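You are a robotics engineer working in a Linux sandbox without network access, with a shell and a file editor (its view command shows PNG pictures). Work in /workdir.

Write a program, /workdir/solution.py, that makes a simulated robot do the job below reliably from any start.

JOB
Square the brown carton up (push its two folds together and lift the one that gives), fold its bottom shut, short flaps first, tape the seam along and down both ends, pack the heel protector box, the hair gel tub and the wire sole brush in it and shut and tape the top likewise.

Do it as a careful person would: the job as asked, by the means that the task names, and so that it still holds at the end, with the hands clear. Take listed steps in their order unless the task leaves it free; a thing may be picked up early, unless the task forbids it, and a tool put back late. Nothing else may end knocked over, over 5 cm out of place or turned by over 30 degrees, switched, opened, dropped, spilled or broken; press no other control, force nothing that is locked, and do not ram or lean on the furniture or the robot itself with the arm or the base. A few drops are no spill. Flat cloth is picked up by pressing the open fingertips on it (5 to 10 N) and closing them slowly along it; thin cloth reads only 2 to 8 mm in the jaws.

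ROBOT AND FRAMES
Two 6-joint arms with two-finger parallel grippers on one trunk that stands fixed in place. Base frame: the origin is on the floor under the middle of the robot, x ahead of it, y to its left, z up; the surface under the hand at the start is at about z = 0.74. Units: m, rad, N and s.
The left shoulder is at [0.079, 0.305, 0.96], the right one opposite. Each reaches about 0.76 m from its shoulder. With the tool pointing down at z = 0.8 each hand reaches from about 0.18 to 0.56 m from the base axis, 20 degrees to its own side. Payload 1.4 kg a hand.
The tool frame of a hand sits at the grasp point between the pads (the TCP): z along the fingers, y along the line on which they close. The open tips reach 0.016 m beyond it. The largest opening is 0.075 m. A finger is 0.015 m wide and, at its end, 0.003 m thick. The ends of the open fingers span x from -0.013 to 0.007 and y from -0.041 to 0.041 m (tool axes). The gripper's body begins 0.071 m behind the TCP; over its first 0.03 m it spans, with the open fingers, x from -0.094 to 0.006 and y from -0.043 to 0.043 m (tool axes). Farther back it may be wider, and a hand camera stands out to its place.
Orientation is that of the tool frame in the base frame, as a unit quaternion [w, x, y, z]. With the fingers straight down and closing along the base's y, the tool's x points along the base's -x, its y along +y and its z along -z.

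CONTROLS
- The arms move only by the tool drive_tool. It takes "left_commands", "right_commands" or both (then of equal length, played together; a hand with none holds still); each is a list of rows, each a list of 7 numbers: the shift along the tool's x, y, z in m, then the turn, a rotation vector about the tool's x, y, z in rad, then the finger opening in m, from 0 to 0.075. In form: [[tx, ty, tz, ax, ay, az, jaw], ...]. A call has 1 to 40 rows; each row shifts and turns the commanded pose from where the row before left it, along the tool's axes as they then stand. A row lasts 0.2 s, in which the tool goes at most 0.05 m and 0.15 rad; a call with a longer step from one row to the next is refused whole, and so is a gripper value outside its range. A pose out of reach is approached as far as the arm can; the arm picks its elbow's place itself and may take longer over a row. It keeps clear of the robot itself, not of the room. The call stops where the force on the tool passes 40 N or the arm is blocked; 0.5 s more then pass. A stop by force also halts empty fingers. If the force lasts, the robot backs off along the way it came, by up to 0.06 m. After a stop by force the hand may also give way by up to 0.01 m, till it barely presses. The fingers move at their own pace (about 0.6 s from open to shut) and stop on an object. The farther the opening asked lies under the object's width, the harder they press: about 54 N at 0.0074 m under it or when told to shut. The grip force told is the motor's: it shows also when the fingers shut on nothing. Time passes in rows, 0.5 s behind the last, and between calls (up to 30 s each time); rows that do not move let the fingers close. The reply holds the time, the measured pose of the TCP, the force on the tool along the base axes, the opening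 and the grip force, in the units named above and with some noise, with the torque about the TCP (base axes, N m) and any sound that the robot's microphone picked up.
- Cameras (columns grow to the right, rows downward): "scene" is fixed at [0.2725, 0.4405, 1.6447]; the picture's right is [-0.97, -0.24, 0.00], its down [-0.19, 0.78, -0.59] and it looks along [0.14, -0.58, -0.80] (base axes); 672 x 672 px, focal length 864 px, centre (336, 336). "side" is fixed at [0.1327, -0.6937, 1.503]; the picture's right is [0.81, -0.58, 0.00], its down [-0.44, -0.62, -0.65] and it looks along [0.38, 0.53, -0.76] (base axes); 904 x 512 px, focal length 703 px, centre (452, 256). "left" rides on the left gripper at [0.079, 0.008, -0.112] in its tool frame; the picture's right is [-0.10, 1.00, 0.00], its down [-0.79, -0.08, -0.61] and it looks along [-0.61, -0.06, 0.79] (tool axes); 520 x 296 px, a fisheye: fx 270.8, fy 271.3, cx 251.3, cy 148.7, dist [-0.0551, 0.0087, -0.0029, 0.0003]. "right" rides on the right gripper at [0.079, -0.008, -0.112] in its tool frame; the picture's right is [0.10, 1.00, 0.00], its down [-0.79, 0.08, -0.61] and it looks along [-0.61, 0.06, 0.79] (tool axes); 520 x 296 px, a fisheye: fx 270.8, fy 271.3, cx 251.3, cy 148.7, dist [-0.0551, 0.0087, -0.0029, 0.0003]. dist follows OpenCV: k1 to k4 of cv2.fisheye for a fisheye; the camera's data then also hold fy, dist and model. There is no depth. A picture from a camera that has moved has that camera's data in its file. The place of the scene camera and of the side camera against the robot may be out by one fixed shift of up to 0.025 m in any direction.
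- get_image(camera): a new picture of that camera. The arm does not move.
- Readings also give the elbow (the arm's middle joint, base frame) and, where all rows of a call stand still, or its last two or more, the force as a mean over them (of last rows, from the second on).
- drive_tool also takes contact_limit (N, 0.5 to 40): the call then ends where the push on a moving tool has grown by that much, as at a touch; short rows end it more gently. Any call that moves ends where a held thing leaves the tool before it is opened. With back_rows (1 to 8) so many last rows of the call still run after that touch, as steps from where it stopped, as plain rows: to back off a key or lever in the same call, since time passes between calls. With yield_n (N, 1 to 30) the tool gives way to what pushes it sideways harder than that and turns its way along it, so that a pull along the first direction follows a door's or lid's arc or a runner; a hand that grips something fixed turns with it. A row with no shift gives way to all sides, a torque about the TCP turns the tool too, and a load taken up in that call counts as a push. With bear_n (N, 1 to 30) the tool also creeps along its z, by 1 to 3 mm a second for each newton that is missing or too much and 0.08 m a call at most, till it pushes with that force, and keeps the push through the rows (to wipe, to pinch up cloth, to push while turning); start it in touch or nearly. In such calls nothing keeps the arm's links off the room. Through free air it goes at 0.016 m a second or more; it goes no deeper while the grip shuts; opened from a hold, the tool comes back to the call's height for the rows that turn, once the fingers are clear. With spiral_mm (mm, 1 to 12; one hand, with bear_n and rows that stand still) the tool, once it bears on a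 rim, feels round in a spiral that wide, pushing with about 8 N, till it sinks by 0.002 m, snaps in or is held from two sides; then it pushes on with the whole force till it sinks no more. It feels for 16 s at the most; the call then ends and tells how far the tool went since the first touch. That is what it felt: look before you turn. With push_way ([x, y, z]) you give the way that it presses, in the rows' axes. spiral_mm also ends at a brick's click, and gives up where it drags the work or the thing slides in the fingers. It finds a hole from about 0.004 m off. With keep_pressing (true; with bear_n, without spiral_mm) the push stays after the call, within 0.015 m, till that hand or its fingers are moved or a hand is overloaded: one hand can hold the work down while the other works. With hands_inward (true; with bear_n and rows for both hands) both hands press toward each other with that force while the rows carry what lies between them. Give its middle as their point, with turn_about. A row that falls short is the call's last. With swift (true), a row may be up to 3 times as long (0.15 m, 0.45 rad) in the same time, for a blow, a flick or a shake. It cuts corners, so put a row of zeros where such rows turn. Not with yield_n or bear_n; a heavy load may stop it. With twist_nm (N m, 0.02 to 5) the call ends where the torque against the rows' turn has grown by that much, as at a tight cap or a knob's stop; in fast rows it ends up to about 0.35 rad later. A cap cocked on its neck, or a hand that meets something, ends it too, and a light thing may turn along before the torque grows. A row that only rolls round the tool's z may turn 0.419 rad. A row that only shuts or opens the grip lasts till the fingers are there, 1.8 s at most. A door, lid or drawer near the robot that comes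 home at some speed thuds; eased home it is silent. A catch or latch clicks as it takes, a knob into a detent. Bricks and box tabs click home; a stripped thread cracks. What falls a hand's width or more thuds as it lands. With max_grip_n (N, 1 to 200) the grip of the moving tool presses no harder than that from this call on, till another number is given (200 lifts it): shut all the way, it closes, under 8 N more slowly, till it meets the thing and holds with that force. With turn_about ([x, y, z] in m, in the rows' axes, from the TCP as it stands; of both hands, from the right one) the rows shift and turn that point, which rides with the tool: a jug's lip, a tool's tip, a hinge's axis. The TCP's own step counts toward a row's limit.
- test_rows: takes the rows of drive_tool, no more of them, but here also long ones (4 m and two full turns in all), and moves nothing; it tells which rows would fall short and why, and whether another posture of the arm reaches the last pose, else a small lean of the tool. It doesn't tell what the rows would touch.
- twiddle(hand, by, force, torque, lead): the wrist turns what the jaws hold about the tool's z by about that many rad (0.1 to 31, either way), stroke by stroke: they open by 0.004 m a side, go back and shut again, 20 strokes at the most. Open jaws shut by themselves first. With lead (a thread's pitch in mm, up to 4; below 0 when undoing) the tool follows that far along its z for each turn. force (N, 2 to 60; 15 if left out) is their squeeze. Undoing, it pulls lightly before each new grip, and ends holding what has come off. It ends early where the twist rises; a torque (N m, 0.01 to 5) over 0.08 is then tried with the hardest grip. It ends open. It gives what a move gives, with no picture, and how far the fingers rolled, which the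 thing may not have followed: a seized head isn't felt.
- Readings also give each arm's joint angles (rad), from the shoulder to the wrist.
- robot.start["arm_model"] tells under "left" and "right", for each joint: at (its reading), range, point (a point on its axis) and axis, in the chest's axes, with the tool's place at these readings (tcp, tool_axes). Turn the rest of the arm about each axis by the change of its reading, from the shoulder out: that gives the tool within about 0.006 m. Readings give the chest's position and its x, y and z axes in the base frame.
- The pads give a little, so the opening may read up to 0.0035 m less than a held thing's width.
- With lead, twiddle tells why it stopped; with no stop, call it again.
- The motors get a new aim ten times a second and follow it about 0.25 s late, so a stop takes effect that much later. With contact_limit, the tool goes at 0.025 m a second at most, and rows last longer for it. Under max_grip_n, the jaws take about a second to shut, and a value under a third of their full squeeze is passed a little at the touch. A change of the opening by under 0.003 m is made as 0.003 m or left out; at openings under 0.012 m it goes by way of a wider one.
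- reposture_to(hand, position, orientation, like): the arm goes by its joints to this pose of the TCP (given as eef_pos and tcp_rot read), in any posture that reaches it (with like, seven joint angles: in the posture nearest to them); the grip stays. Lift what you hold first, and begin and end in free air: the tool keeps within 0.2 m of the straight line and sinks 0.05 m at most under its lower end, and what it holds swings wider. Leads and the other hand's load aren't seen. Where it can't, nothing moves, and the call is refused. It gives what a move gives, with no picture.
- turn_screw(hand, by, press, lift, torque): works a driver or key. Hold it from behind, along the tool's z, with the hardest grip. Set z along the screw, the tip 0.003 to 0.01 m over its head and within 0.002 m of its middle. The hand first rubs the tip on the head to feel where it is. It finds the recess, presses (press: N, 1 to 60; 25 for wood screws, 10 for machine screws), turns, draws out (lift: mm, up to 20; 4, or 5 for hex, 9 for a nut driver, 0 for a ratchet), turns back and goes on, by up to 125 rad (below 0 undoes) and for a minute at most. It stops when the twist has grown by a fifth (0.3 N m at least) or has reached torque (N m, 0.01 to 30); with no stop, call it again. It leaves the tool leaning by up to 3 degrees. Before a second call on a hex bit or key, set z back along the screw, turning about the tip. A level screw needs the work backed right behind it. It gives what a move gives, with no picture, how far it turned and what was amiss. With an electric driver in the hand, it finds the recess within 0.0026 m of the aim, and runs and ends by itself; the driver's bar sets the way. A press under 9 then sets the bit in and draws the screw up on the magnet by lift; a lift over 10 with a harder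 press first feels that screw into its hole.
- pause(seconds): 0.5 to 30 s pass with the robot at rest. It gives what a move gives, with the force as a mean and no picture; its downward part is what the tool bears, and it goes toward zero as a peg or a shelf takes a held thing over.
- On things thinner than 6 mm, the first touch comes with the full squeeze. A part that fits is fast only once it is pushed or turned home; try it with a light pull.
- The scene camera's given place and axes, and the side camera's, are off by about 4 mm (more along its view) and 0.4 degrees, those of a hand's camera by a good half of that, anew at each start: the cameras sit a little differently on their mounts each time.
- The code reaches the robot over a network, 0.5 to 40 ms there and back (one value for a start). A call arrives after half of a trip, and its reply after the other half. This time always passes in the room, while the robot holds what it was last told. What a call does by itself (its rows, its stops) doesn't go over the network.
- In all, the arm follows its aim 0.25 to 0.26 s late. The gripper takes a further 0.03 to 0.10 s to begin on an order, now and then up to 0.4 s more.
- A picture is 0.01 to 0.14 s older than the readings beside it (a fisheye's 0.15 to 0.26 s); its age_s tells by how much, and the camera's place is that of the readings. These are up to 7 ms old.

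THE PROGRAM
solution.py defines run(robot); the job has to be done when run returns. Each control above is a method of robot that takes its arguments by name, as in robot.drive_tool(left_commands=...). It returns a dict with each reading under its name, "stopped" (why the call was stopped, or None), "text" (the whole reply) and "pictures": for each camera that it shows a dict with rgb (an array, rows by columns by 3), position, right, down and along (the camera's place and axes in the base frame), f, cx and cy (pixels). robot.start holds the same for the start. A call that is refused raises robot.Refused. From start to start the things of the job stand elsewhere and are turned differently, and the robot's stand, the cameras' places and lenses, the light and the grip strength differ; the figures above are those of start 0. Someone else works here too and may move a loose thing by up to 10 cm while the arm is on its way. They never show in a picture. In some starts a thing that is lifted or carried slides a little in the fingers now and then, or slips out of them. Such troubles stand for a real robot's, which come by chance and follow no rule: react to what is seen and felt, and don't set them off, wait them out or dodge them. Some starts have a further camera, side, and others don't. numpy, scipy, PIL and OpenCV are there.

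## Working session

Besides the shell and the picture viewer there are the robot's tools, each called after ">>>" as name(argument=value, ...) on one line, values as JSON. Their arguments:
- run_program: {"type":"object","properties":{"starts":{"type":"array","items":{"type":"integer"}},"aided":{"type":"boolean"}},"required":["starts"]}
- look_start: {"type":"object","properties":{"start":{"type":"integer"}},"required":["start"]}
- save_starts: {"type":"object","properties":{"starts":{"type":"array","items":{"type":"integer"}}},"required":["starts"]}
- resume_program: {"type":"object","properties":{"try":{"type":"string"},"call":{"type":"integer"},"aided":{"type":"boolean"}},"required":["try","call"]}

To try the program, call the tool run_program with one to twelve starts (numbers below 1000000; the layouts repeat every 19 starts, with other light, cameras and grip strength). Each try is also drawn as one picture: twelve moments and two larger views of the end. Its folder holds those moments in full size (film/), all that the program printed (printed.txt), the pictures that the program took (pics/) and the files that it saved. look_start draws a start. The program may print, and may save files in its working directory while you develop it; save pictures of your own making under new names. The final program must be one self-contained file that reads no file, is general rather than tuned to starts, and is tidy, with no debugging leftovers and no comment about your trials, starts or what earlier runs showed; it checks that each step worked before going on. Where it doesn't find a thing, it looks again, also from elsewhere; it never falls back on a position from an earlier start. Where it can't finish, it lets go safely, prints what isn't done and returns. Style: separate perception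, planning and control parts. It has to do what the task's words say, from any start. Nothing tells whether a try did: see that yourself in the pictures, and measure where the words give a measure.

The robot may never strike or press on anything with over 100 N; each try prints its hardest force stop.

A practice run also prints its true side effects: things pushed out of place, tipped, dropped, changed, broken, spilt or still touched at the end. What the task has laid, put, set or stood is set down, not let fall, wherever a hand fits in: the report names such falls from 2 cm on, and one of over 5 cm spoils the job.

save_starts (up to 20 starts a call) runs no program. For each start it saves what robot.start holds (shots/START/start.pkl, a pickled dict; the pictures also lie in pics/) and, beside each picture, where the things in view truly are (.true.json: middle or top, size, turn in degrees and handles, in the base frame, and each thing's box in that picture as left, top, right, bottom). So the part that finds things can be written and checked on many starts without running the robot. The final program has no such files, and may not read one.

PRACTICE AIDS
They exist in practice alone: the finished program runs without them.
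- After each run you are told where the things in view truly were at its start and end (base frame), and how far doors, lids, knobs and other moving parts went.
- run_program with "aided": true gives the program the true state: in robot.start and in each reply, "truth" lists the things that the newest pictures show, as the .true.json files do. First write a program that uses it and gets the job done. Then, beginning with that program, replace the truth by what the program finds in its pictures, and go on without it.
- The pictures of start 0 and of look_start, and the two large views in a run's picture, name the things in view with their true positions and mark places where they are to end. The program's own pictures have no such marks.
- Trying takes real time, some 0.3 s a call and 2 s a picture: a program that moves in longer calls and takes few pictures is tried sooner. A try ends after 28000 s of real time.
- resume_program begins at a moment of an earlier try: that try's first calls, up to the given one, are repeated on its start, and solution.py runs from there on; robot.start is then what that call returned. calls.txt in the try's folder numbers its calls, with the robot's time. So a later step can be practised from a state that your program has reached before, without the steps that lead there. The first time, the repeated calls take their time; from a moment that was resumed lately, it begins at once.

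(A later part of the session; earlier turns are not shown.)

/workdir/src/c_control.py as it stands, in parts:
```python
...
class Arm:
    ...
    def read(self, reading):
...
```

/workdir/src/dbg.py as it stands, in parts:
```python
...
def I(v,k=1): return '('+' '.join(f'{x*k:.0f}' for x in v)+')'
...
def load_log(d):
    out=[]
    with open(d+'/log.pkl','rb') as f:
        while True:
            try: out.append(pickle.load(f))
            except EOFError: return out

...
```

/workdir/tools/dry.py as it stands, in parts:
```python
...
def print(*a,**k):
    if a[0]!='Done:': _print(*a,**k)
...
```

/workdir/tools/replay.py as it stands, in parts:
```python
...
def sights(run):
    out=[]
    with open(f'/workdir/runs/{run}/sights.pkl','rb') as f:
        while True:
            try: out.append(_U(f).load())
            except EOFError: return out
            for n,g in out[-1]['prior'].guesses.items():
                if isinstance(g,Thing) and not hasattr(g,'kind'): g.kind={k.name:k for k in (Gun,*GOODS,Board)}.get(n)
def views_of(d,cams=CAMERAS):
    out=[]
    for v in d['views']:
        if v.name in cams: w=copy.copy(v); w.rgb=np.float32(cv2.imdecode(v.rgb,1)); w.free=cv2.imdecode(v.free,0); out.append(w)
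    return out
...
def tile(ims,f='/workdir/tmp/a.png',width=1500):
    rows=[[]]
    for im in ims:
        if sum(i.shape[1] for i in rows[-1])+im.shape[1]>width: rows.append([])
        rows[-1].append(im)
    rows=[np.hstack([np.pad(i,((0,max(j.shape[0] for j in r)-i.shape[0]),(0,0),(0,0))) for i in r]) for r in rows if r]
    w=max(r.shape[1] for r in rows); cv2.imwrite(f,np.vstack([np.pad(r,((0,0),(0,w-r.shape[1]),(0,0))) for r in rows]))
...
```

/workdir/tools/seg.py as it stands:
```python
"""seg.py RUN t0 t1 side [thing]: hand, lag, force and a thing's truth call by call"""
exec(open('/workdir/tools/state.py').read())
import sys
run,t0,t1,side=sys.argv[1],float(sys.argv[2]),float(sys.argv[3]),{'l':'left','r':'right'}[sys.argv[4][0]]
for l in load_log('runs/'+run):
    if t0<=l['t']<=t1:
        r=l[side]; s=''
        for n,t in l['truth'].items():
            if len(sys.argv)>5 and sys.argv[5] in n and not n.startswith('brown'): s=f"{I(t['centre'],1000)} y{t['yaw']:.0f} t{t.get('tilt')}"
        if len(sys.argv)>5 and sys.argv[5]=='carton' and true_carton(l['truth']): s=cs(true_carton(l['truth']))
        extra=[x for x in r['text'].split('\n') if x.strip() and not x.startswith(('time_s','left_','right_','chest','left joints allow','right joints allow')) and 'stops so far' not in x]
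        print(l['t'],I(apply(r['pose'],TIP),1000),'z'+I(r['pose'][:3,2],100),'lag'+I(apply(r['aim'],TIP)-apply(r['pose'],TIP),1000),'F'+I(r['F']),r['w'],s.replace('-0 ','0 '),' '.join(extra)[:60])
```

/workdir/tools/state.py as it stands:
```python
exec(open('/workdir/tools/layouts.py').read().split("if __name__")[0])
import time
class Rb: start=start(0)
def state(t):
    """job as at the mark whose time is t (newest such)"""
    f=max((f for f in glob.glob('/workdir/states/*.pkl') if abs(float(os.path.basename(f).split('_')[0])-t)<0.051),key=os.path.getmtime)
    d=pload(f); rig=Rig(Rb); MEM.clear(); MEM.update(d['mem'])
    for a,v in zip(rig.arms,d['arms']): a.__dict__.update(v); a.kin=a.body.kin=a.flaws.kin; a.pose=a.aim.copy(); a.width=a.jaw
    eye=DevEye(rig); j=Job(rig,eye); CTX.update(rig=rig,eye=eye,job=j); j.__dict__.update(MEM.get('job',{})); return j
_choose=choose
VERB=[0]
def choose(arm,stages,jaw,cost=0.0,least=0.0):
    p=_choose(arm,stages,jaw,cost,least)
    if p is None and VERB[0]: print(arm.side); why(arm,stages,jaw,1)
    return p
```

View /workdir/runs/106_start41/film.png

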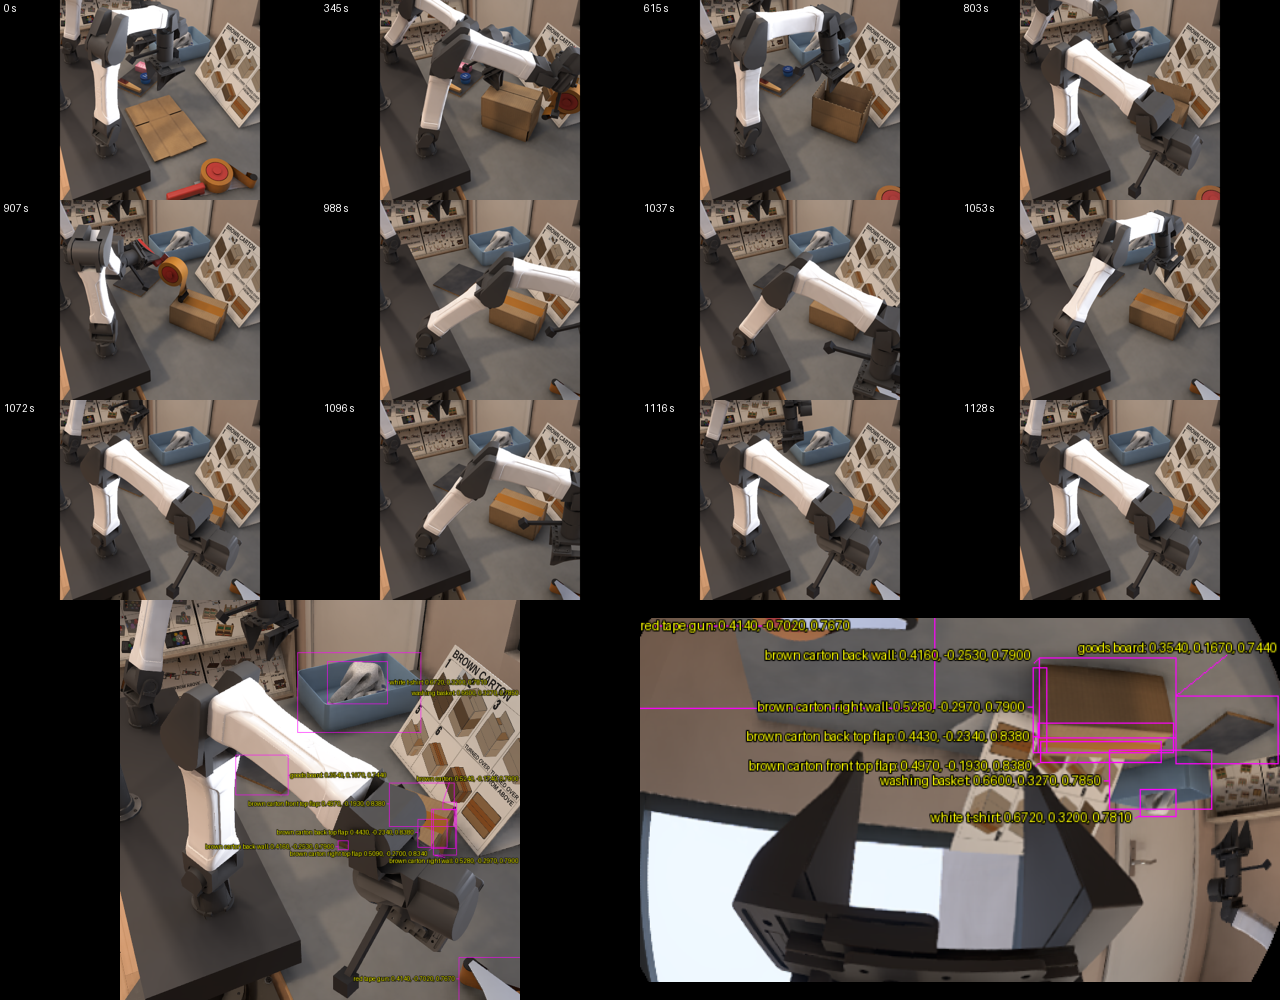

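```bash
cd /workdir && python3 tools/seg.py 106_start41 936 956 r gun | cut -c1-220; cat src/b4_eye.py
```

```text
938.4 (358 -18 958) z(89 41 -22) lag(-0 2 2) F(-1 -3 -5) 0.0218 (365 -63 932) y-57 t89 
950.6 (388 -667 858) z(27 5 -96) lag(-1 -1 -1) F(-3 6 -1) 0.0 (414 -702 767) y71 t174 
951.9 (356 -668 903) z(26 6 -96) lag(-1 -0 6) F(-1 2 -2) 0.0 (414 -702 767) y71 t174 


def spread_of(thing, shift, turn):
    """By how much the numbers of a thing at rest may be off, if its place is known so well."""
    if not isinstance(thing, Carton):
        return vec(shift, shift, *((0.006, 0.1, 0.1) if thing.kind.fallen else (0.003, 0.01, 0.01)), turn)
    if thing.flat:
        return vec(shift, shift, 0.0005, 0.003, 0.003, turn, *[0.01] * 9)
    loose = {-1: 0.03 if thing.upright else 0.1, 1: 0.08 if thing.shut else 0.12}
    flaps = np.repeat([0.002 if end in thing.taped else loose[end] for end in (-1, 1)], 4)
    return vec(shift, shift, 0.0015, 0.015, 0.015, turn, 0.03 if thing.taped else 0.12, *flaps)


class Eye:
    """Looks, and keeps a belief about the things on the table and about the robot's own flaws."""

    NAMES = ("carton", *(kind.name for kind in (Gun, *GOODS, Board)))
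    ENOUGH, FAIR = 25, 0.36  # a thing is seen with so many points of its edges in view, and so much support for them
    FAINT = {TUB.name: 0.26, BRUSH.name: 0.26}  # what is glossy or rounded is only missed with less support than this

    def __init__(self, rig):
        self.rig, self.belief, self.fit, self.last_seen = rig, Belief(), None, None
        self.kinds = {kind.name: [kind] for kind in (Gun, *GOODS, Board)}  # the ways in which each thing may lie
        self.hints = {}  # where to look first for the things that are forgotten
        for arm in rig.arms:
            self.belief = self.belief.with_(arm.side, arm.flaws, Flaws.SPREAD)
        self.fixed = [name for name in rig.robot.start["pictures"] if name not in SIDES]
        for name in self.fixed:
            camera = Thing(None, View(rig.robot.start["pictures"][name], name).told)
            self.belief = self.belief.with_(name, camera, [0.012] * 3 + [0.007] * 3)

    @property
    def carton(self):
        return self.belief.guesses.get("carton")

    @property
    def board(self):
        """The board as a block; far below the table while it is not found."""
        return self.belief.guesses.get("board", Thing(Board, pose())).hull()[0]

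    def knows(self, name):
        return name in self.belief.guesses

    def frame(self, name):
        return self.belief.guesses[name].frame

    def kind(self, name):
        return self.belief.guesses[name].kind

    def whereabouts(self, name):
        """Where a thing is, or else where it was last; None if it has never been seen."""
        return self.frame(name)[:3, 3] if self.knows(name) else self.hints.get(name)

    def packed(self, name):
        return self.knows(name) and self.knows("carton") and self.carton.upright and self.carton.holds(self.frame(name)[:3, 3])

    def blocks(self, but=()):
        """All that stands on the table besides the carton, as plain blocks."""
        return [BACKGROUND] + [block for name, thing in self.belief.things().items() if name not in ("carton", *but) and not self.packed(name)
                               for block in thing.hull()]

    def expect(self, carton):
        self.belief = self.belief.with_("carton", carton, spread_of(carton, 0.015, 0.12))

    def forget(self, name):
        """Forget a thing that is taken or gone; returns where it lay."""
        frame, self.belief = self.frame(name), self.belief.without(name)
        self.hints[name] = frame[:3, 3]
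        return frame

    def set_down(self, kind, frame):
        """Expect a thing that has left a hand to lie level, right under that place."""
        thing = Thing(kind, pose((*frame[:2, 3], kind.level), rot(Z * yaw_of(frame))))
        self.belief = self.belief.with_(kind.name, thing, spread_of(thing, 0.008, 0.1))

    def drop(self, name, point):
        """Note that a thing has fallen from near a point, and may lie in any way."""
        self.kinds[name], self.hints[name] = FALLEN.get(name, self.kinds[name]), vec(*point[:2], TABLE)

    def see_held(self, kind, arm, hold):
        """The frame of a held thing in the hand's, as the pictures show it; None if they do not."""
        self.belief = self.belief.with_(kind.name, Thing(kind, arm.pose @ hold), [0.005] * 3 + [0.06] * 3)
        self.look(held=kind.name)
        frame = self.forget(kind.name)
        return inverse(arm.pose) @ frame if self.seen(kind.name) else None

    def glimpse(self, name):
        """Whether at least the paint of a good is seen inside of the open carton; it is then taken to lie there."""
        shape = Thing(self.kinds[name][0], pose(Z * (TABLE + 0.02)))
        for place in likely_places(shape, self.fit.views, self.carton.blocks(), 1, (self.carton.frame[:2, 3], 0.08)):
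            self.belief = self.belief.with_(name, place, spread_of(place, 0.015, 0.12))
        return self.packed(name)

    def seen(self, name, fit=None):
        support, count = (fit or self.fit).support(name)
        return count >= self.ENOUGH and support >= self.FAIR

    def lost(self, name, fit=None):
        support, count = (fit or self.fit).support(name)
        return count >= self.ENOUGH and support < self.FAINT.get(name, self.FAIR)

    def tint(self, frame):
        """How much deeper in colour the carton is at a frame's origin than to either side of it; None if no picture shows that."""
        points = apply(frame, np.array([(x, y, 0) for y in (-0.052, 0.052, -0.006, 0.006) for x in (-0.008, 0, 0.008)]))
        scenery, tints = Scenery([block for thing in self.belief.things().values() for block in thing.blocks()]), []
        for view in self.fit.views:
            sight = points - view.place
            shown = view.shows(points) & (scenery.cast(view.place, unit(sight))[0] > np.linalg.norm(sight, axis=1) - 0.006)
            shown = shown.reshape(4, 3).all(1)
            if shown[:2].any() and shown[2:].all() and unit(sight[-1]) @ frame[:3, 2] < -0.25:
                logs = np.log(view.colours(view.project(points.reshape(4, 3, 3))) + 8).mean(1)
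                tint = logs[:, 0] - logs[:, 2]
                tints.append(tint[2:].min() - tint[:2][shown[:2]].min())
        return max(tints, default=None)

    def look(self, hands=SIDES, sought=(), held=None):
        """Take pictures, follow up all that they show and search them for the things sought."""
        self.rig.rest()
        self.digest([self._view(name, held is None) for name in (*self.fixed, *hands)], sought, held)
        for arm in self.rig.arms:
            arm.calibrate(self.belief.guesses[arm.side])

    def _view(self, name, cargo_hides):
        own = next((arm for arm in self.rig.arms if arm.side == name), None)
        view = View(self.rig.robot.get_image(camera=name)["pictures"][name], name, own and own.stance)
        for arm in self.rig.arms:
            balls = arm.body.balls(arm.q, arm.body.hand(arm.width))[:9 if arm is own else None] + (0, 0, 0, 0.008)
            view.balls = np.vstack([view.balls, balls, placed(arm.pose, arm.cargo if cargo_hides else [])])
        if own:
            view.mask_hand(own.reading, own.width)
        return view

    def digest(self, views, sought=(), held=None):
        prior = self.belief
        for name in prior.things():
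            prior = prior.loosened(name, np.pad((0.002, 0.002, 0, 0, 0, 0.015), (0, len(prior.spans[name]) - 6)))
        fit = self._first_fit(prior, views)
        for name, thing in prior.things().items():
            if name == "carton":
                fit = self._follow_carton(fit, thing)
            elif name != held and self._doubted(name, fit):
                fit = self._seek(fit, name, self._shapes(name) if thing.kind.fallen else [thing], (thing.frame[:2, 3], 0.14))
        for name in sought:
            goods = [fit.belief.guesses[good.name].frame[:2, 3] for good in GOODS if good.name in fit.belief.guesses]
            if name not in prior.guesses and (name != "board" or goods):
                fit = self._seek(fit, name, self._shapes(name), (np.mean(goods, 0), 0.12) if name == "board" else None)
        if "carton" in fit.belief.guesses and fit.belief.guesses["carton"].flat:
            fit = self._try_half_turn(fit)
        self.belief, self.fit = fit.belief, fit
        if self.seen("carton"):
            self.last_seen = self.carton
        for name in self.belief.things():
            if name not in ("carton", held) and not self.packed(name) and not self.kind(name).fallen:
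                self._put_on_support(name)

    def _doubted(self, name, fit):
        """Whether a thing is in view but shows so poorly that it may lie elsewhere, or after a fall in another way."""
        support, count = fit.support(name)
        return count >= self.ENOUGH and support < (0.6 if self.kind(name).fallen and not self.packed(name) else 0.45)

    def _shapes(self, name):
        """A thing that is sought, in each of the ways in which it may lie."""
        if name == "carton":
            return [Carton.lying(0.4, 0, 0, 88 * DEG)]
        return [Thing(kind, pose((0.4, 0, kind.level))) for kind in self.kinds[name]]

    @staticmethod
    def _first_fit(prior, views):
        """The fit of what is known; where a wrist's offsets are still in doubt, the best of several."""
        doubtful = [number for view in views if view.stance for number in prior.spans[view.name][3:6]
                    if prior.covariance[number, number] > (1.5 * DEG) ** 2]
        if not doubtful:
            return Fit(prior, views)
        steps = np.eye(len(prior.covariance) + 6 * len(views))[doubtful] * 4 * DEG
        return max((Fit(prior, views, (40, 20, 10, 5), step) for step in (0 * steps[0], *steps, *-steps)), key=lambda fit: fit.score)

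    def _follow_carton(self, fit, expected):
        """The fit with the carton as expected, or else as it was before, or else in any way in which it may have fallen."""
        fit = self._try_flaps(fit)
        for shapes, distance in (([expected, self.last_seen or expected], 0.12), ([expected, *expected.ways_to_rest()], 0.25)):
            support, count = fit.support("carton")
            if support > (0.4 if expected.shut else 0.48) or count < self.ENOUGH:
                break
            found = self._seek(fit, "carton", shapes, (expected.frame[:2, 3], distance))
            fit = fit if found is fit else self._try_flaps(found)
        return fit

    def _seek(self, fit, name, shapes, near=None):
        """The fit with a thing put where it is seen best, in one of the ways in which it may lie."""
        others = [block for key, thing in fit.belief.things().items() if key not in (name, "board") for block in thing.blocks()]
        fit.place_cameras()
        places = [place for shape in shapes for place in likely_places(shape, fit.views, others, 4, near)]
        return self._try_places(fit, name, [place.named_like(shapes[0]) for place in places] if name == "carton" else places)

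    def _try_places(self, fit, name, places):
        """The best of the fit and those with a thing at other places."""
        known, change, tries = fit.prior.without(name), np.delete(fit.change, fit.prior.spans.get(name, [])), []
        for place in places:
            spread = spread_of(place, 0.015, 0.12)
            tries.append(Fit(known.with_(name, place, spread), fit.views, (16, 8, 5), np.insert(change, len(known.covariance), 0 * spread)))
        DBG2('seek', name, [(round(t.score), np.round(t.support(name), 2).tolist()) for t in tries], round(fit.score))
        return max([fit] + [attempt for attempt in tries if self.seen(name, attempt)], key=lambda attempt: attempt.score)

    def _try_half_turn(self, fit):
        """The fit with the flat carton the other way round, if that is clearly better. Only its slits tell the two ways apart."""
        sheet = fit.belief.guesses["carton"]
        other = self._try_places(fit, "carton", [sheet.moved(turn_about(sheet.frame[:3, 3], Z * math.pi) @ sheet.frame)])
        return other if other.score > fit.score + 8 else fit

    def _try_flaps(self, fit):
        """The fit with other angles for the flaps at the carton's open end, where these show better.

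        A flap whose edges are found is only tried upright, and so is a short one beside a long one that is folded, unless
        it is trapped under that. A flap that is down shows less well.
        """
        for side in (NEAR, FAR, LEFT, RIGHT):
            carton, angles = fit.prior.guesses["carton"], fit.belief.guesses["carton"].flaps[1] / DEG
            if fit.support("carton", [3 * side + 2])[0] > 0.5:
                others = [5] * int(angles[side] > 60)
            else:
                others = (5, 85) if side in (LEFT, RIGHT) and angles[[NEAR, FAR]].max() > 25 else range(-21, 100, 13)
            if carton.flat or 1 in carton.taped or not others:
                continue
            change, tries = fit.change.copy(), []
            change[fit.prior.spans["carton"][11 + side]] = 0
            for angle in others:
                prior = fit.prior.loosened("carton", 0.1 * np.eye(15)[11 + side])
                prior.guesses["carton"] = carton.folded({side: angle * DEG})
                tries.append(Fit(prior, fit.views, (6,), change))
            best = max(tries, key=lambda attempt: attempt.score)
            best = Fit(best.prior, fit.views, (8, 5), best.change)
            DBG2('flap', side, round(fit.belief.guesses["carton"].flaps[1][side] / DEG), np.round(fit.support("carton", [3 * side + 2]), 2), '>', round(best.belief.guesses["carton"].flaps[1][side] / DEG), np.round(best.support("carton", [3 * side + 2]), 2), round(best.score - fit.score))
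            angle, (support, count) = best.belief.guesses["carton"].flaps[1][side] / DEG, best.support("carton", [3 * side + 2])
            if best.score > fit.score + 10 and angle < 105 and count >= self.ENOUGH and support > np.interp(angle, (50, 75), (0.53, 0.38)):
                fit = best
        return fit

    def _put_on_support(self, name):
        """Use that a thing lies level, on the table or on the board."""
        frame, board = self.frame(name), self.board
        inside = (board.half - np.abs(apply(inverse(board.frame), frame[:3, 3])))[:2].min() if self.knows("board") else 0
        level = self.kind(name).level if name in ("gun", "board") else TABLE + 2 * board.half[2] * (inside > 0)
        if name in ("gun", "board") or abs(inside) > 0.01:
            for number, change in zip((2, 3, 4), (level - frame[2, 3], frame[1, 2], -frame[0, 2])):
                self.belief = self.belief.pinned(name, number, change, 0.001 if number == 2 else 0.005)
```

```bash
cd /workdir && cat src/b2_sight.py; sed -n '/^def likely_places/,$p' src/b3_belief.py; grep -n "^def \|^class " src/b3_belief.py; awk '$2>955 && $2<975' runs/106_start41/calls.txt | tr '\n' ';'; ls runs/106_start41/pics | tail -3; cat tools/refind.py | head -30
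```

```text
class Scenery:
    """Painted blocks and drums, ready to have rays cast at them."""

    CORNERS = np.array([(x, y, z) for x in (-1, 1) for y in (-1, 1) for z in (-1, 1)], float)
    EDGES = CORNERS[[(i, i + k) for k in (1, 2, 4) for i in range(8) if not i & k]]

    def __init__(self, blocks):
        self.frames = np.array([b.frame for b in blocks])
        self.halves = np.array([b.half for b in blocks])
        self.drums = np.array([b.drum for b in blocks])
        self.paints = np.array([b.paint for b in blocks])
        self.back = inverse(self.frames)[:, :3] / self.halves[:, :, None]

    def cast(self, origin, rays):
        """For each ray: how far it goes, the block that it meets (or -1), and the axis of the face that it enters by."""
        o = self.back @ np.append(origin, 1)
        d = (rays @ self.back[:, :, :3].reshape(-1, 3).T).reshape(len(rays), len(o), 3) + 1e-9
        near, far = -o / d - 1 / np.abs(d), -o / d + 1 / np.abs(d)
        od, dd = o[self.drums, :2], d[:, self.drums, :2]
        square = (dd * dd).sum(-1)
        middle = -(od * dd).sum(-1) / square
        spread = middle * middle - ((od * od).sum(-1) - 1) / square
        spread = np.where(spread > 0, np.sqrt(np.abs(spread)), -1)
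        near[:, self.drums, :2], far[:, self.drums, :2] = (middle - spread)[..., None], (middle + spread)[..., None]
        enter = np.maximum(np.maximum(near[..., 0], near[..., 1]), near[..., 2])
        leave = np.minimum(np.minimum(far[..., 0], far[..., 1]), far[..., 2])
        enter = np.where((enter < leave) & (enter > 0), enter, 9.0)
        rows, which = np.arange(len(rays)), enter.argmin(1)
        return enter[rows, which], np.where(enter[rows, which] < 9, which, -1), near[rows, which].argmax(1)

    def faces(self, origin, rays):
        """For each ray: the paint (or -1), the normal and the point of the face that it meets. Cut edges of card are plain."""
        depth, which, axis = self.cast(origin, rays)
        points = origin + rays * depth[:, None]
        hit = (self.back[which] @ np.column_stack([points, np.ones(len(rays))])[:, :, None])[..., 0]
        normal = hit * np.where((self.drums[which] & (axis < 2))[:, None], (1, 1, 0), np.eye(3)[axis])
        normal = (self.frames[which, :3, :3] @ unit(normal + 1e-9)[:, :, None])[..., 0]
        cut = np.where(np.eye(3)[axis] > 0, 1, self.halves[which]).min(1) < 0.0045
        return np.where(which < 0, -1, np.where(cut, PLAIN, self.paints[which])), normal, points

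    def edges(self, view, spacing):
        """Points so many pixels apart along all edges: their blocks, their places in these, and the ways they run."""
        ends, owners = [], []
        for i, drum in enumerate(self.drums):
            lines = self.EDGES
            if drum:
                eye = self.back[i] @ np.append(view.place, 1)
                side = math.atan2(eye[1], eye[0]) + math.acos(min(1.0, 1 / math.hypot(*eye[:2]))) * vec(1, -1)
                ring = np.arange(25) * math.pi / 12
                rims = [np.column_stack([1.005 * np.cos(ring), 1.005 * np.sin(ring), np.full(25, z)]) for z in (-1, 1)]
                lines = np.concatenate([np.stack([rim[:-1], rim[1:]], 1) for rim in rims]
                                       + [[[(math.cos(a), math.sin(a), z) for z in (-1, 1)] for a in side]])
            ends.append(lines * self.halves[i])
            owners.append(np.full(len(lines), i))
        ends, owners = np.concatenate(ends), np.concatenate(owners)
        pixels = view.project(apply(self.frames[owners], ends))
        length = np.minimum(np.linalg.norm(pixels[:, 1] - pixels[:, 0], axis=1), 500)
        counts = np.floor(length / spacing + (np.arange(len(length)) * 0.618) % 1).astype(int)
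        line = np.repeat(np.arange(len(counts)), counts)
        share = (np.arange(len(line)) - (np.cumsum(counts) - counts)[line] + 0.5) / counts[line]
        ways = ends[line, 1] - ends[line, 0]
        return owners[line], ends[line, 0] + share[:, None] * ways, unit(ways)


# For each paint: its hue, and the saturations between which it comes to be that paint.
PAINTS = np.array([(0, -9, -8), (-55, 0.08, 0.2), (-59, 0.25, 0.5), (-4, 0.3, 0.55), (24, 0.08, 0.22), (123, 0.16, 0.36),
                   (-58, 0.12, 0.28), (-10, 0.15, 0.4), (0, -9, -8)]) * (DEG, 1, 1)


def likeness(rgb, paint):
    """From 0 to 1: how well colours go with a paint."""
    logs = np.log(rgb + 8.0)
    a, b = logs[..., 0] - logs[..., 1] - 0.03, logs[..., 2] - logs[..., 1] + 0.02
    hue, low, high = np.moveaxis(PAINTS[paint], -1, 0)
    along, across = a * np.cos(hue) + b * np.sin(hue), b * np.cos(hue) - a * np.sin(hue)
    leeway = np.where(rgb.max(-1) > 245, 0.16, 0.06) + 0.17 * np.abs(along)  # an overexposed colour is untrue
    like = np.clip((along - low) / (high - low), 0, 1) * np.exp(-0.5 * (across / leeway) ** 2)
    return np.where(paint == PLAIN, 0.7, np.where(paint == SLATE, np.exp(-0.5 * (a * a + b * b) / 0.2 ** 2), like))


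class Trace:
    """Points on the edges that a view should show, each with the edges that its picture does show nearby.

    These lie at offsets (pixels) across the expected edge, and their weights tell how well they go with the paints.
    """

    SPACING, KEPT = 6, 4

    def __init__(self, view, scenery, reach):
        owners, local, ways = scenery.edges(view, self.SPACING)
        points = apply(scenery.frames[owners], local[:, None])[:, 0]
        ways = (scenery.frames[owners, :3, :3] @ ways[:, :, None])[..., 0]
        keep = view.shows(points)
        owners, points, ways = owners[keep], points[keep], ways[keep]
        keep = scenery.cast(view.place, unit(points - view.place))[0] > np.linalg.norm(points - view.place, axis=1) - 0.0015
        owners, points, ways = owners[keep], points[keep], ways[keep]
        pixels = view.project(points)
        slopes = np.stack([view.project(points + 1e-4 * axis) - pixels for axis in np.eye(3)], -1) / 1e-4
        along = unit((slopes @ ways[:, :, None])[..., 0] + 1e-9)
        across = along[:, ::-1] * (1, -1)
        (paint_a, normal_a, a), (paint_b, normal_b, b) = (scenery.faces(view.place, view.rays(pixels + 1.1 * s * across)) for s in (-1, 1))
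        stepped = ((normal_a * normal_b).sum(1) < 0.93) | (np.abs(((a - b) * normal_a).sum(1)) > 0.002)
        keep = (paint_a != paint_b) | (paint_a >= 0) & stepped
        self.owners, self.points, self.pixels, self.across = owners[keep], points[keep], pixels[keep], across[keep]
        self.slopes = (across[keep, None] @ slopes[keep])[:, 0]  # pixels across the edge for each metre that a point moves
        self.offsets, self.weights = self._search(view, along[keep], paint_a[keep, None], paint_b[keep, None], reach)

    def _search(self, view, along, paint_a, paint_b, reach):
        if not len(along):
            return np.zeros((2, 0, self.KEPT))
        steps = np.arange(-reach - 3, reach + 4)
        line = self.pixels[:, None] + steps[:, None] * self.across[:, None]
        colours = sum(view.colours(line + k * along[:, None]) for k in (-1.5, 0, 1.5)) / 3
        change = np.linalg.norm(colours[:, 2:] - colours[:, :-2], axis=-1)
        before, here, after = change[:, 1:-3], change[:, 2:-2], change[:, 3:-1]
        a, b = (colours[:, :-6] + colours[:, 1:-5]) / 2, (colours[:, 6:] + colours[:, 5:-1]) / 2
        contrast = (here / (colours[:, 3:-3].mean(-1) + 30)) ** 2
        weights = contrast / (contrast + 0.09 ** 2) * ((here >= before) & (here > after)) * view.clear(line[:, 3:-3])
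        likes = []
        for colour, paint, other in ((a, paint_a, paint_b), (b, paint_b, paint_a)):
            like = likeness(colour, np.where(paint >= 0, paint, np.maximum(other, 0)))
            likes.append(np.where(paint >= 0, 0.05 + 0.95 * like, np.where(np.isin(other, (PLAIN, SLATE)), 1, 1 - 0.7 * like)))
        shade = 0.8 * ((paint_a == CARD) & (paint_b == CARD))  # behind an edge of the carton it may be too dark for any colour
        weights *= np.maximum(*likes) * np.maximum(np.minimum(*likes), shade)
        darker = np.sign(b.sum(-1) - a.sum(-1)) * ((paint_a == SLATE) * 1 - (paint_b == SLATE))
        weights *= np.where((darker < 0) & (np.minimum(paint_a, paint_b) < 0), 0.1, 1)
        offsets = steps[3:-3] + np.clip(0.5 * (after - before) / np.maximum(2 * here - before - after, 1e-6), -0.5, 0.5)
        best = np.argsort(-weights * np.exp(-0.3 * (offsets / reach) ** 2), 1)[:, :self.KEPT]
        return np.take_along_axis(offsets, best, 1), np.take_along_axis(weights, best, 1)
def likely_places(thing, views, others, count, near=None):
    """The thing moved to the places on its level where its paints are seen best, apart from those of the other blocks.

    Where it is tall, a cell of the ground counts for it only if the paint is seen both high and low over that cell.
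    """
    scenery = Scenery(thing.blocks())
    corners = apply(scenery.frames, Scenery.CORNERS * scenery.halves[:, None]).reshape(-1, 3)
    middle = vec(*thing.frame[:2, 3], (corners[:, 2].min() + corners[:, 2].max()) / 2)
    steps = CELL * np.arange(-1, 1.001, 1 / math.ceil(np.linalg.norm((corners - middle)[:, :2], axis=1).max() / CELL + 6))
    steps *= (len(steps) - 1) / 2
    plan = np.stack(np.meshgrid(steps, steps, [-8.0], indexing="ij"), -1).reshape(-1, 3)
    scenery.back *= (scenery.halves / (scenery.halves + CELL / 2))[:, :, None]
    which = scenery.cast(middle + 8 * Z, unit(plan))[1].reshape(len(steps), -1)
    body = ndimage.binary_fill_holes(which >= 0)
    paints = np.where(body, scenery.paints[np.maximum(which, 0)], -1)
    ring = ndimage.binary_dilation(body, iterations=5) & ~ndimage.binary_dilation(body)
    patterns = {paint: np.float32((paints == paint) / body.sum() - 0.7 * (paints == paint).sum() / body.sum() * ring / ring.sum())
                for paint in np.unique(paints[paints > PLAIN])}

    region = np.ones(GROUND.shape[:2], bool) if near is None else np.linalg.norm(GROUND - near[0], axis=-1) < near[1] + steps[-1]
    points = np.column_stack([GROUND[region], np.full(region.sum(), middle[2])])
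    tall = np.ptp(corners[:, 2]) / 2
    evidence, seen = dict.fromkeys(patterns, 0.0), 0.3
    for view in views:
        levels = [painted_cells(view, region, points + Z * h, patterns, others) for h in ((0.008 - tall, tall - 0.008) if tall > 0.035 else (0,))]
        visible = np.prod([shown for shown, _ in levels], 0)
        seen = seen + visible
        for paint in patterns:
            evidence[paint] += visible * (np.min([likes[paint] for _, likes in levels], 0) - 0.35)

    yaws, centre = np.arange(0, 360, 8), ((len(steps) - 1) / 2,) * 2
    scores = np.array([sum(cv2.filter2D(np.float32(evidence[paint] / seen), -1, cv2.warpAffine(
        pattern, cv2.getRotationMatrix2D(centre, float(yaw), 1), pattern.shape), borderType=cv2.BORDER_CONSTANT)
        for paint, pattern in patterns.items()) for yaw in yaws])
    if near is not None:
        scores[:, np.linalg.norm(GROUND - near[0], axis=-1) > near[1]] = -1
    places = []
    while len(places) < count and scores.max() > 0.08:
        k, i, j = np.unravel_index(scores.argmax(), scores.shape)
        places.append(thing.moved(shifted(turn_about(middle, Z * yaws[k] * DEG) @ thing.frame, (*(GROUND[i, j] - middle[:2]), 0))))
        scores[np.abs(wrap((yaws - yaws[k]) * DEG)) < 0.6, max(i - 8, 0):i + 9, max(j - 8, 0):j + 9] = -1
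    return places
3:class Flaws:
32:class Belief:
85:def camera_pose(guess, view):
89:def frames_of(thing):
93:def twists(frames, guess, count):
99:class Fit:
172:def painted_cells(view, region, points, paints, others):
188:def likely_places(thing, views, others, count, near=None):
845 957.5 s drive_tool;846 959.9 s drive_tool;847 960.9 s pause;848 960.9 s get_image;849 960.9 s get_image;850 961.0 s get_image;851 961.0 s get_image;852 962.2 s pause;853 963.0 s drive_tool;854 964.0 s pause;855 964.0 s get_image;856 964.0 s get_image;857 964.1 s get_image;858 964.1 s get_image;859 966.6 s drive_tool;860 968.8 s drive_tool;861 969.8 s pause;862 969.9 s get_image;863 969.9 s get_image;864 969.9 s get_image;865 970.0 s get_image;866 971.1 s pause;867 973.3 s drive_tool;998_side.png
999_left.json
999_left.png
"""is a displaced carton found again? refind.py RUN... [-side]"""
exec(open('/workdir/tools/replay.py').read().split("if __name__")[0])
rng=np.random.default_rng(0)
for run in [a for a in sys.argv[1:] if a[0]!='-']:
    L=[d for d in sights(run) if 'carton' in d['prior'].guesses and not d['prior'].guesses['carton'].flat and d['step'][0]=='view' and 'carton' in d['sought']]
    s=run+' '; t0=time.time()
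    for d in L[::max(1,len(L)//10)]:
        cams=[c for c in CAMERAS if '-'+c not in sys.argv]
        c=redo(d,cams).carton; a=rng.uniform(0,7); far=rng.uniform(0.03,0.09)
        e=c.moved(shifted(turn_about(c.frame[:3,3],Z*rng.uniform(-.5,.5))@c.frame,(far*math.cos(a),far*math.sin(a),0)))
        d['last_seen']=e; eye=redo(d,cams,d['prior'].with_('carton',e,spread_of(e,0.015,0.12))); T,err=carton_error(eye.carton,d['truth'])
        if T is None: continue
        same=(eye.carton.frame[:3,2]@c.frame[:3,2])>0.9 or not c.taped and c.flaps[1].max()<0.3
        s+=f"{d['t']:.0f}{'u' if c.upright else 'l'}:"+('ok ' if np.abs(err[:3]).max()<7 and err[3]<4 and np.abs(err[5:]).max()<15 and same else f"BAD{I(err)}{same}{eye.fit.support('carton')[0]:.2f} ")
    print(s,round(time.time()-t0),'s',flush=True)
```

```bash
cd /workdir && cat tools/replay.py | head -40; python3 - <<'E'
exec(open('/workdir/tools/replay.py').read().split("if __name__")[0])
L=[d for d in sights('106_start41') if 955<d['t']<1020]
for d in L: print(d['t'],d['step'][:2],d['sought'],[k for k in d if k not in('prior',)], d['truth'].get('red tape gun'))if d is L[0] else print(d['t'],d['step'][:2],d['sought'])
E
```

```text
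"""offline replay of recorded looks: python3 tools/replay.py RUN [chain] [t ...]"""
exec(open('/workdir/tools/state.py').read())
import sys
def sights(run):
    out=[]
    with open(f'/workdir/runs/{run}/sights.pkl','rb') as f:
        while True:
            try: out.append(_U(f).load())
            except EOFError: return out
            for n,g in out[-1]['prior'].guesses.items():
                if isinstance(g,Thing) and not hasattr(g,'kind'): g.kind={k.name:k for k in (Gun,*GOODS,Board)}.get(n)
def views_of(d,cams=CAMERAS):
    out=[]
    for v in d['views']:
        if v.name in cams: w=copy.copy(v); w.rgb=np.float32(cv2.imdecode(v.rgb,1)); w.free=cv2.imdecode(v.free,0); out.append(w)
    return out
def redo(d,cams=CAMERAS,prior=None):
    eye=Eye.__new__(Eye); eye.belief=prior or d['prior']; eye.last_seen=d.get('last_seen'); eye.hints={}; eye.kinds=dict(d.get('kinds') or {k.name:[k] for k in (Gun,*GOODS,Board)}); eye.digest(views_of(d,cams),d['sought'],d['held']); return eye
def show(fit,k=1.0,cams=CAMERAS,only=None):
    ims=[]; fit.place_cameras()
    S=Scenery([b for t in fit.belief.things().values() for b in t.blocks()])
    for v in fit.views:
        if v.name not in cams: continue
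        t=Trace(v,S,4); f=(t.weights*np.exp(-0.5*t.offsets**2/1.44)).sum(1)
        im=cv2.resize(np.clip(v.rgb[:,:,::-1],0,255).astype(np.uint8),None,fx=k,fy=k,interpolation=cv2.INTER_CUBIC)
        for q,g in zip(t.pixels,f): cv2.circle(im,tuple(np.int32((q+.5)*k*16)),14,(0,255,0) if g>0.25 else (0,0,255),-1,cv2.LINE_AA,4)
        px=t.pixels if only is None else t.pixels[np.array(fit.names)[t.owners]==only]
        if (v.stance is None or only) and len(px):
            lo=np.maximum(px.min(0)*k-25,0).astype(int); hi=(px.max(0)*k+25).astype(int); im=im[lo[1]:hi[1],lo[0]:hi[0]]
        if len(px): ims.append(im)
    return ims
def tile(ims,f='/workdir/tmp/a.png',width=1500):
    rows=[[]]
    for im in ims:
        if sum(i.shape[1] for i in rows[-1])+im.shape[1]>width: rows.append([])
        rows[-1].append(im)
    rows=[np.hstack([np.pad(i,((0,max(j.shape[0] for j in r)-i.shape[0]),(0,0),(0,0))) for i in r]) for r in rows if r]
    w=max(r.shape[1] for r in rows); cv2.imwrite(f,np.vstack([np.pad(r,((0,0),(0,w-r.shape[1]),(0,0))) for r in rows]))
if __name__=='__main__':
    L=sights(sys.argv[1]); ts=[float(a) for a in sys.argv[2:] if a[0].isdigit()]; cams=[c for c in CAMERAS if '-'+c not in sys.argv]; V2[0]='-v' in sys.argv; ims=[]
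960.9 ['view', 'find'] ['carton'] ['t', 'step', 'last_seen', 'kinds', 'sought', 'held', 'truth', 'views', 'tools'] None
964.0 ['view', 'find'] ['carton']
969.8 ['view', 'tape_is_on'] []
977.3 ['view', 'find'] ['gun']
980.6 ['view', 'find'] ['gun']
984.4 ['view', 'find'] ['gun']
988.0 ['view', 'find'] ['gun']
993.0 ['view', 'find'] ['gun']
996.9 ['view', 'find'] ['gun']
1004.7 ['view', 'find'] ['gun']
1008.4 ['view', 'find'] ['gun']
1012.5 ['view', 'find'] ['gun']
1016.6 ['view', 'find'] ['gun']
```

```bash
cd /workdir && python3 - <<'E'
exec(open('/workdir/tools/replay.py').read().split("if __name__")[0])
L=[d for d in sights('106_start41') if 975<d['t']<990]
print(L[0]['truth'].get('red tape gun'))
ims=[]
for d in L[:3]:
    for v in views_of(d):
        if v.name=='right': ims.append(cv2.resize(np.clip(v.rgb[:,:,::-1],0,255).astype(np.uint8),None,fx=1.4,fy=1.4))
d=[d for d in sights('106_start41') if 10<d['t']<40 and 'gun' in d['sought']][-1]
for v in views_of(d):
    if v.name=='right': ims.append(cv2.resize(np.clip(v.rgb[:,:,::-1],0,255).astype(np.uint8),None,fx=1.4,fy=1.4))
tile(ims)
E
sed -n '/^def true_frame/,/^def carton_error/p;/^def errors/,$p' src/dbg.py
```

```text
{'name': 'red tape gun', 'centre': [0.414, -0.702, 0.767], 'size': [0.307, 0.125, 0.058], 'yaw': 71.0, 'tilt': 174, 'foot_top_z': [0.721, 0.812], 'handles': [[0.366, -0.784, 0.758]]}
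def true_frame(th,name):
    t=th.get(NAMES[name])
    return t and pose(t['centre']-Z*t['size'][2]/2*(name!='gun'),rot(Z*t['yaw']*DEG))
def carton_error(c,th):
def errors(eye,th,every=False):
    s=''
    for n in (TUB.name,'board'):
        if eye.knows(n) and true_frame(th,n) is not None and eye.fit.support(n)[0]>0.4: CTX['gauge']=(eye.frame(n)-true_frame(th,n))[:3,3]*(1,1,0)
    g=CTX.get('gauge',np.zeros(3))
    for n,t in eye.belief.things().items():
        t=t.moved(shifted(t.frame,-g))
        sup=eye.fit.support(n); tag=f"[{sup[0]:.2f} {sup[1]}]"
        if n=='carton':
            T,e=carton_error(t,th)
            if T is not None and (every or np.abs(e[:3]).max()>3.5 or e[3]>2 or abs(e[4])>3 or np.abs(e[5:]).max()>7): s+=f" C{I(e[:3])}{e[3]:.0f} sk{e[4]:.0f} {I(e[5:])}"+tag
        elif true_frame(th,n) is not None:
            T=true_frame(th,n); d=t.frame[:3,3]-T[:3,3]; a=wrap(2*(yaw_of(t.frame)-yaw_of(T)))/2/DEG if 'tub' not in n else 0
            if every or (np.abs(d).max()>(0.009 if n=='gun' else 0.005) or abs(a)>4) and sup[1]: s+=f" {n.split()[-1]}{I(d,1000)}{a:.0f}"+tag
    return s.replace('-0','0')
class DevEye(Eye):
    """the real eye, with records and a comparison with the truth"""
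    def __init__(s,rig):
        if 'eye' in MEM: s.rig=rig; s.fit=None; s.__dict__.update(MEM['eye'])
        else: Eye.__init__(s,rig)
    def save(s): MEM['eye']={k:v for k,v in s.__dict__.items() if k not in ('rig','fit')}
    def digest(s,views,sought=(),held=None):
        th={}
        for v in views: th.update(s.rig.robot.truths.get(v.name,{}))
        import inspect
        rec=dict(t=s.rig.reply['time_s'],step=[x.function for x in inspect.stack(0)[2:6]],prior=s.belief,last_seen=s.last_seen,kinds=dict(s.kinds),sought=list(sought),held=held,truth=th,views=[],tools={a.side:a.pose for a in s.rig.arms})
        for v in views:
            w=copy.copy(v); w.rgb=cv2.imencode('.png',v.rgb.astype(np.uint8))[1]; w.free=cv2.imencode('.png',v.free)[1]; rec['views'].append(w)
        with open('sights.pkl','ab') as f: _P(f).dump(rec)
        Eye.digest(s,views,sought,held); s.th=th
        e=errors(s,th)
        if e: print(f"  EYE@{rec['t']:.0f}"+e)
        if th: s.rig.reply=dict(s.rig.reply,truth=list(th.values()))

CTX={}
def DBG(*a): print(*a)
def MARK():
    j=CTX['job']; MEM['job']={k:v for k,v in j.__dict__.items() if k in ('homes','surveyed','torn','squeezes','stowed','places','sealed')}
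    if not j.loads and MEM.get('at')!=(CTX['rig'].robot.n,MEM.get('k')): CTX['eye'].save(); MEM['at']=(CTX['rig'].robot.n+1,MEM.get('k')); mark(CTX['rig'])
def SKIP(): return MEM.get('k',0)
def PASSED():
    MEM['k']=SKIP()+1
    if SKIP()>=CTX.get('upto',99): raise SystemExit
def WHERE(e):
    import traceback
    print('   @t%s'%CTX['rig'].reply['time_s'],'>'.join(f.name for f in traceback.extract_tb(e.__traceback__) if f.name not in ('achieve','<lambda>','in_place')),'' if not isinstance(e,OutOfReach) else e)
    MEM['woes']=MEM.get('woes',0)+1; CTX['woes']=CTX.get('woes',0)+1
    if CTX['woes']>CTX.get('most',99): raise SystemExit
def SHOW(tag):
    rig=CTX['rig']; th=things(rig.reply)
    c=true_carton(th); old=CTX['eye'].carton
    if c is not None and old is not None: c=named_like(c,CTX.get('R',old.frame[:3,:3])); CTX['R']=c.frame[:3,:3]
    print(f'[{tag}]',cs(c).replace('z(0 0 100)','').replace('-0 ','0 ').replace('-0)','0)').replace('z(0 0 100)','').split(' -(')[0] if c else '?')
def get_job(robot):
    rig=get_rig(robot); eye=DevEye(rig); j=Job(rig,eye); CTX.update(rig=rig,eye=eye,job=j); j.__dict__.update(MEM.get('job',{}))
    if 'eye' in MEM: eye.look()
    return j
def ROLLER():
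    R=CTX['rig'].right; c=CTX['eye'].carton
    print(I((apply(R.pose,R.point)-apply(R.aim,R.point))@c.frame[:3,:3],1000)+I(R.force@c.frame[:3,:3]),end=' ')
def GOOD(g):
    t=CTX['eye'].th.get(g.name); c=CTX['eye'].carton
    print('   good',(I(apply(inverse(c.frame),t['centre'])+Z*(0.0446-g.size[2]/2),1000),round(wrap(t['yaw']*DEG-yaw_of(c.frame))/DEG),t.get('tilt')) if t else '?')
V2=[0]
def DBG2(*a):
    if V2[0]: print('   ',*a)
```

View /workdir/tmp/a.png

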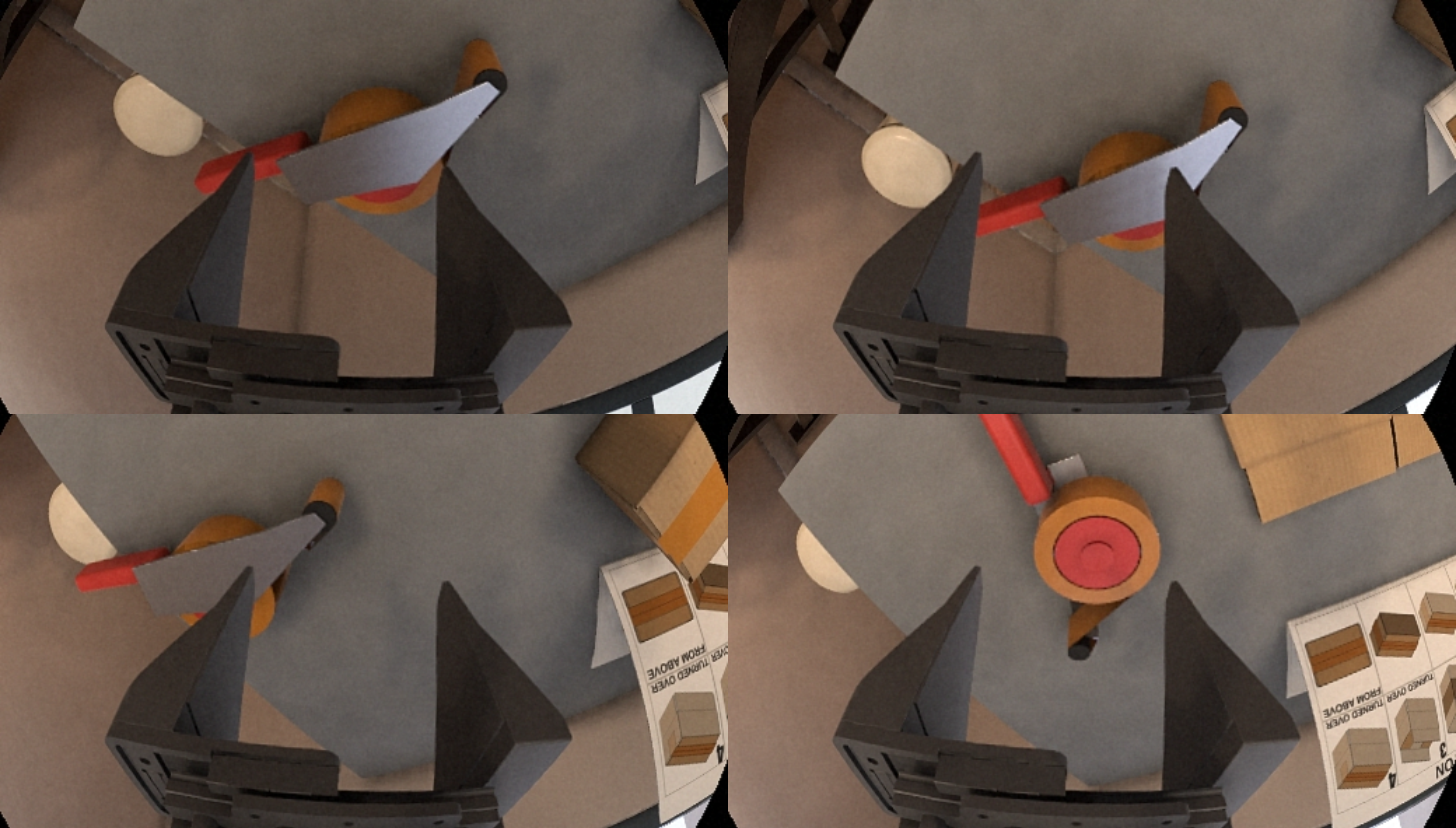

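```bash
cd /workdir && cat tmp/hold.py | head -20; python3 tmp/hold.py 106_start41 106_start56 2>&1 | cut -c1-700 | tail -20; sed -n 78,90p runs/106_start41/dev.txt | cut -c1-200; python3 - <<'E'
exec(open('/workdir/tools/state.py').read())
for l in load_log('runs/106_start41'):
    if 930<l['t']<952: print(l['t'],l['right']['w'],I(l['right']['pose'][:3,3],1000),[x for x in l['right']['text'].split('\n') if 'gripper_force' in x and 'right' in x or 'heard' in x])
E
```

```text
exec(open('/workdir/tools/state.py').read())
import sys
# true centre of a held thing in the hand's frame, printed when it changes
for run in sys.argv[1:]:
    L=load_log('runs/'+run); last={}
    for l in L:
        for n,t in l['truth'].items():
            if n.startswith('brown') or 'board' in n or 'centre' not in t: continue
            for s in SIDES:
                r=l[s]; p=apply(inverse(r['pose']),np.array(t['centre']))
                g={'red tape gun':0.022,'wire sole brush':0.029,'heel protector box':0.049,'hair gel tub':0.053}.get(n)
                if g and abs(r['w']-g)<0.004 and np.linalg.norm(p)<(0.14 if 'gun' in n else 0.06):
                    k=(n,s)
                    if k not in last or l['t']-last[k][1]>25: last[k]=[p,l['t'],p]
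                    if np.linalg.norm(p-last[k][0])>(0.016 if 'gun' in n else 0.008): print(run,l['t'],n,s,I(last[k][0],1000),'->',I(p,1000)); last[k][0]=p
                    last[k][1]=l['t']
[clamp] c(475 -218 790) yaw-55  sk-1 +(90 87 90 87)
  EYE@875 C(0 -2 1)2 sk1 (-11 6 -3 1)[0.42 746] gun(-1 -2 -2)-8[0.50 299]
held ('(-1 0 0)', '(-1 1 -2)')
felt (2 -3 -0)
felt (-0 -0 6)
felt (0 0 -1)
felt (-1 2 0)
felt (-0 0 0)
  <snap, rip>  <snap>A step did not work: stopped in row 37 (right hand): the held thing left the tool; the commanded pose is now the measured one
   @t946.8 shut>tape>put>travel>move>_logged>follow 
[again] c(470 -214 790) yaw-55  sk-1 +(90 90 90 90)
<t962.2 c852> tints [0.66, 0.72, 0.78, 0.58, 0.53]
<t971.1 c866> Done: shutting and taping the top
930.3 0.0218 (350 -30 948) ['right_gripper_force: 57.9']
931.4 0.0218 (361 -48 960) ['right_gripper_force: 58.4', 'heard: snap']
932.8 0.0218 (345 -26 960) ['right_gripper_force: 57.8']
934.7 0.0218 (344 -26 959) ['right_gripper_force: 58.3']
938.4 0.0218 (344 -26 960) ['right_gripper_force: 57.8']
950.6 0.0 (386 -666 874) ['right_gripper_force: 44.8']
951.9 0.0 (355 -667 919) ['right_gripper_force: 44.9']
```

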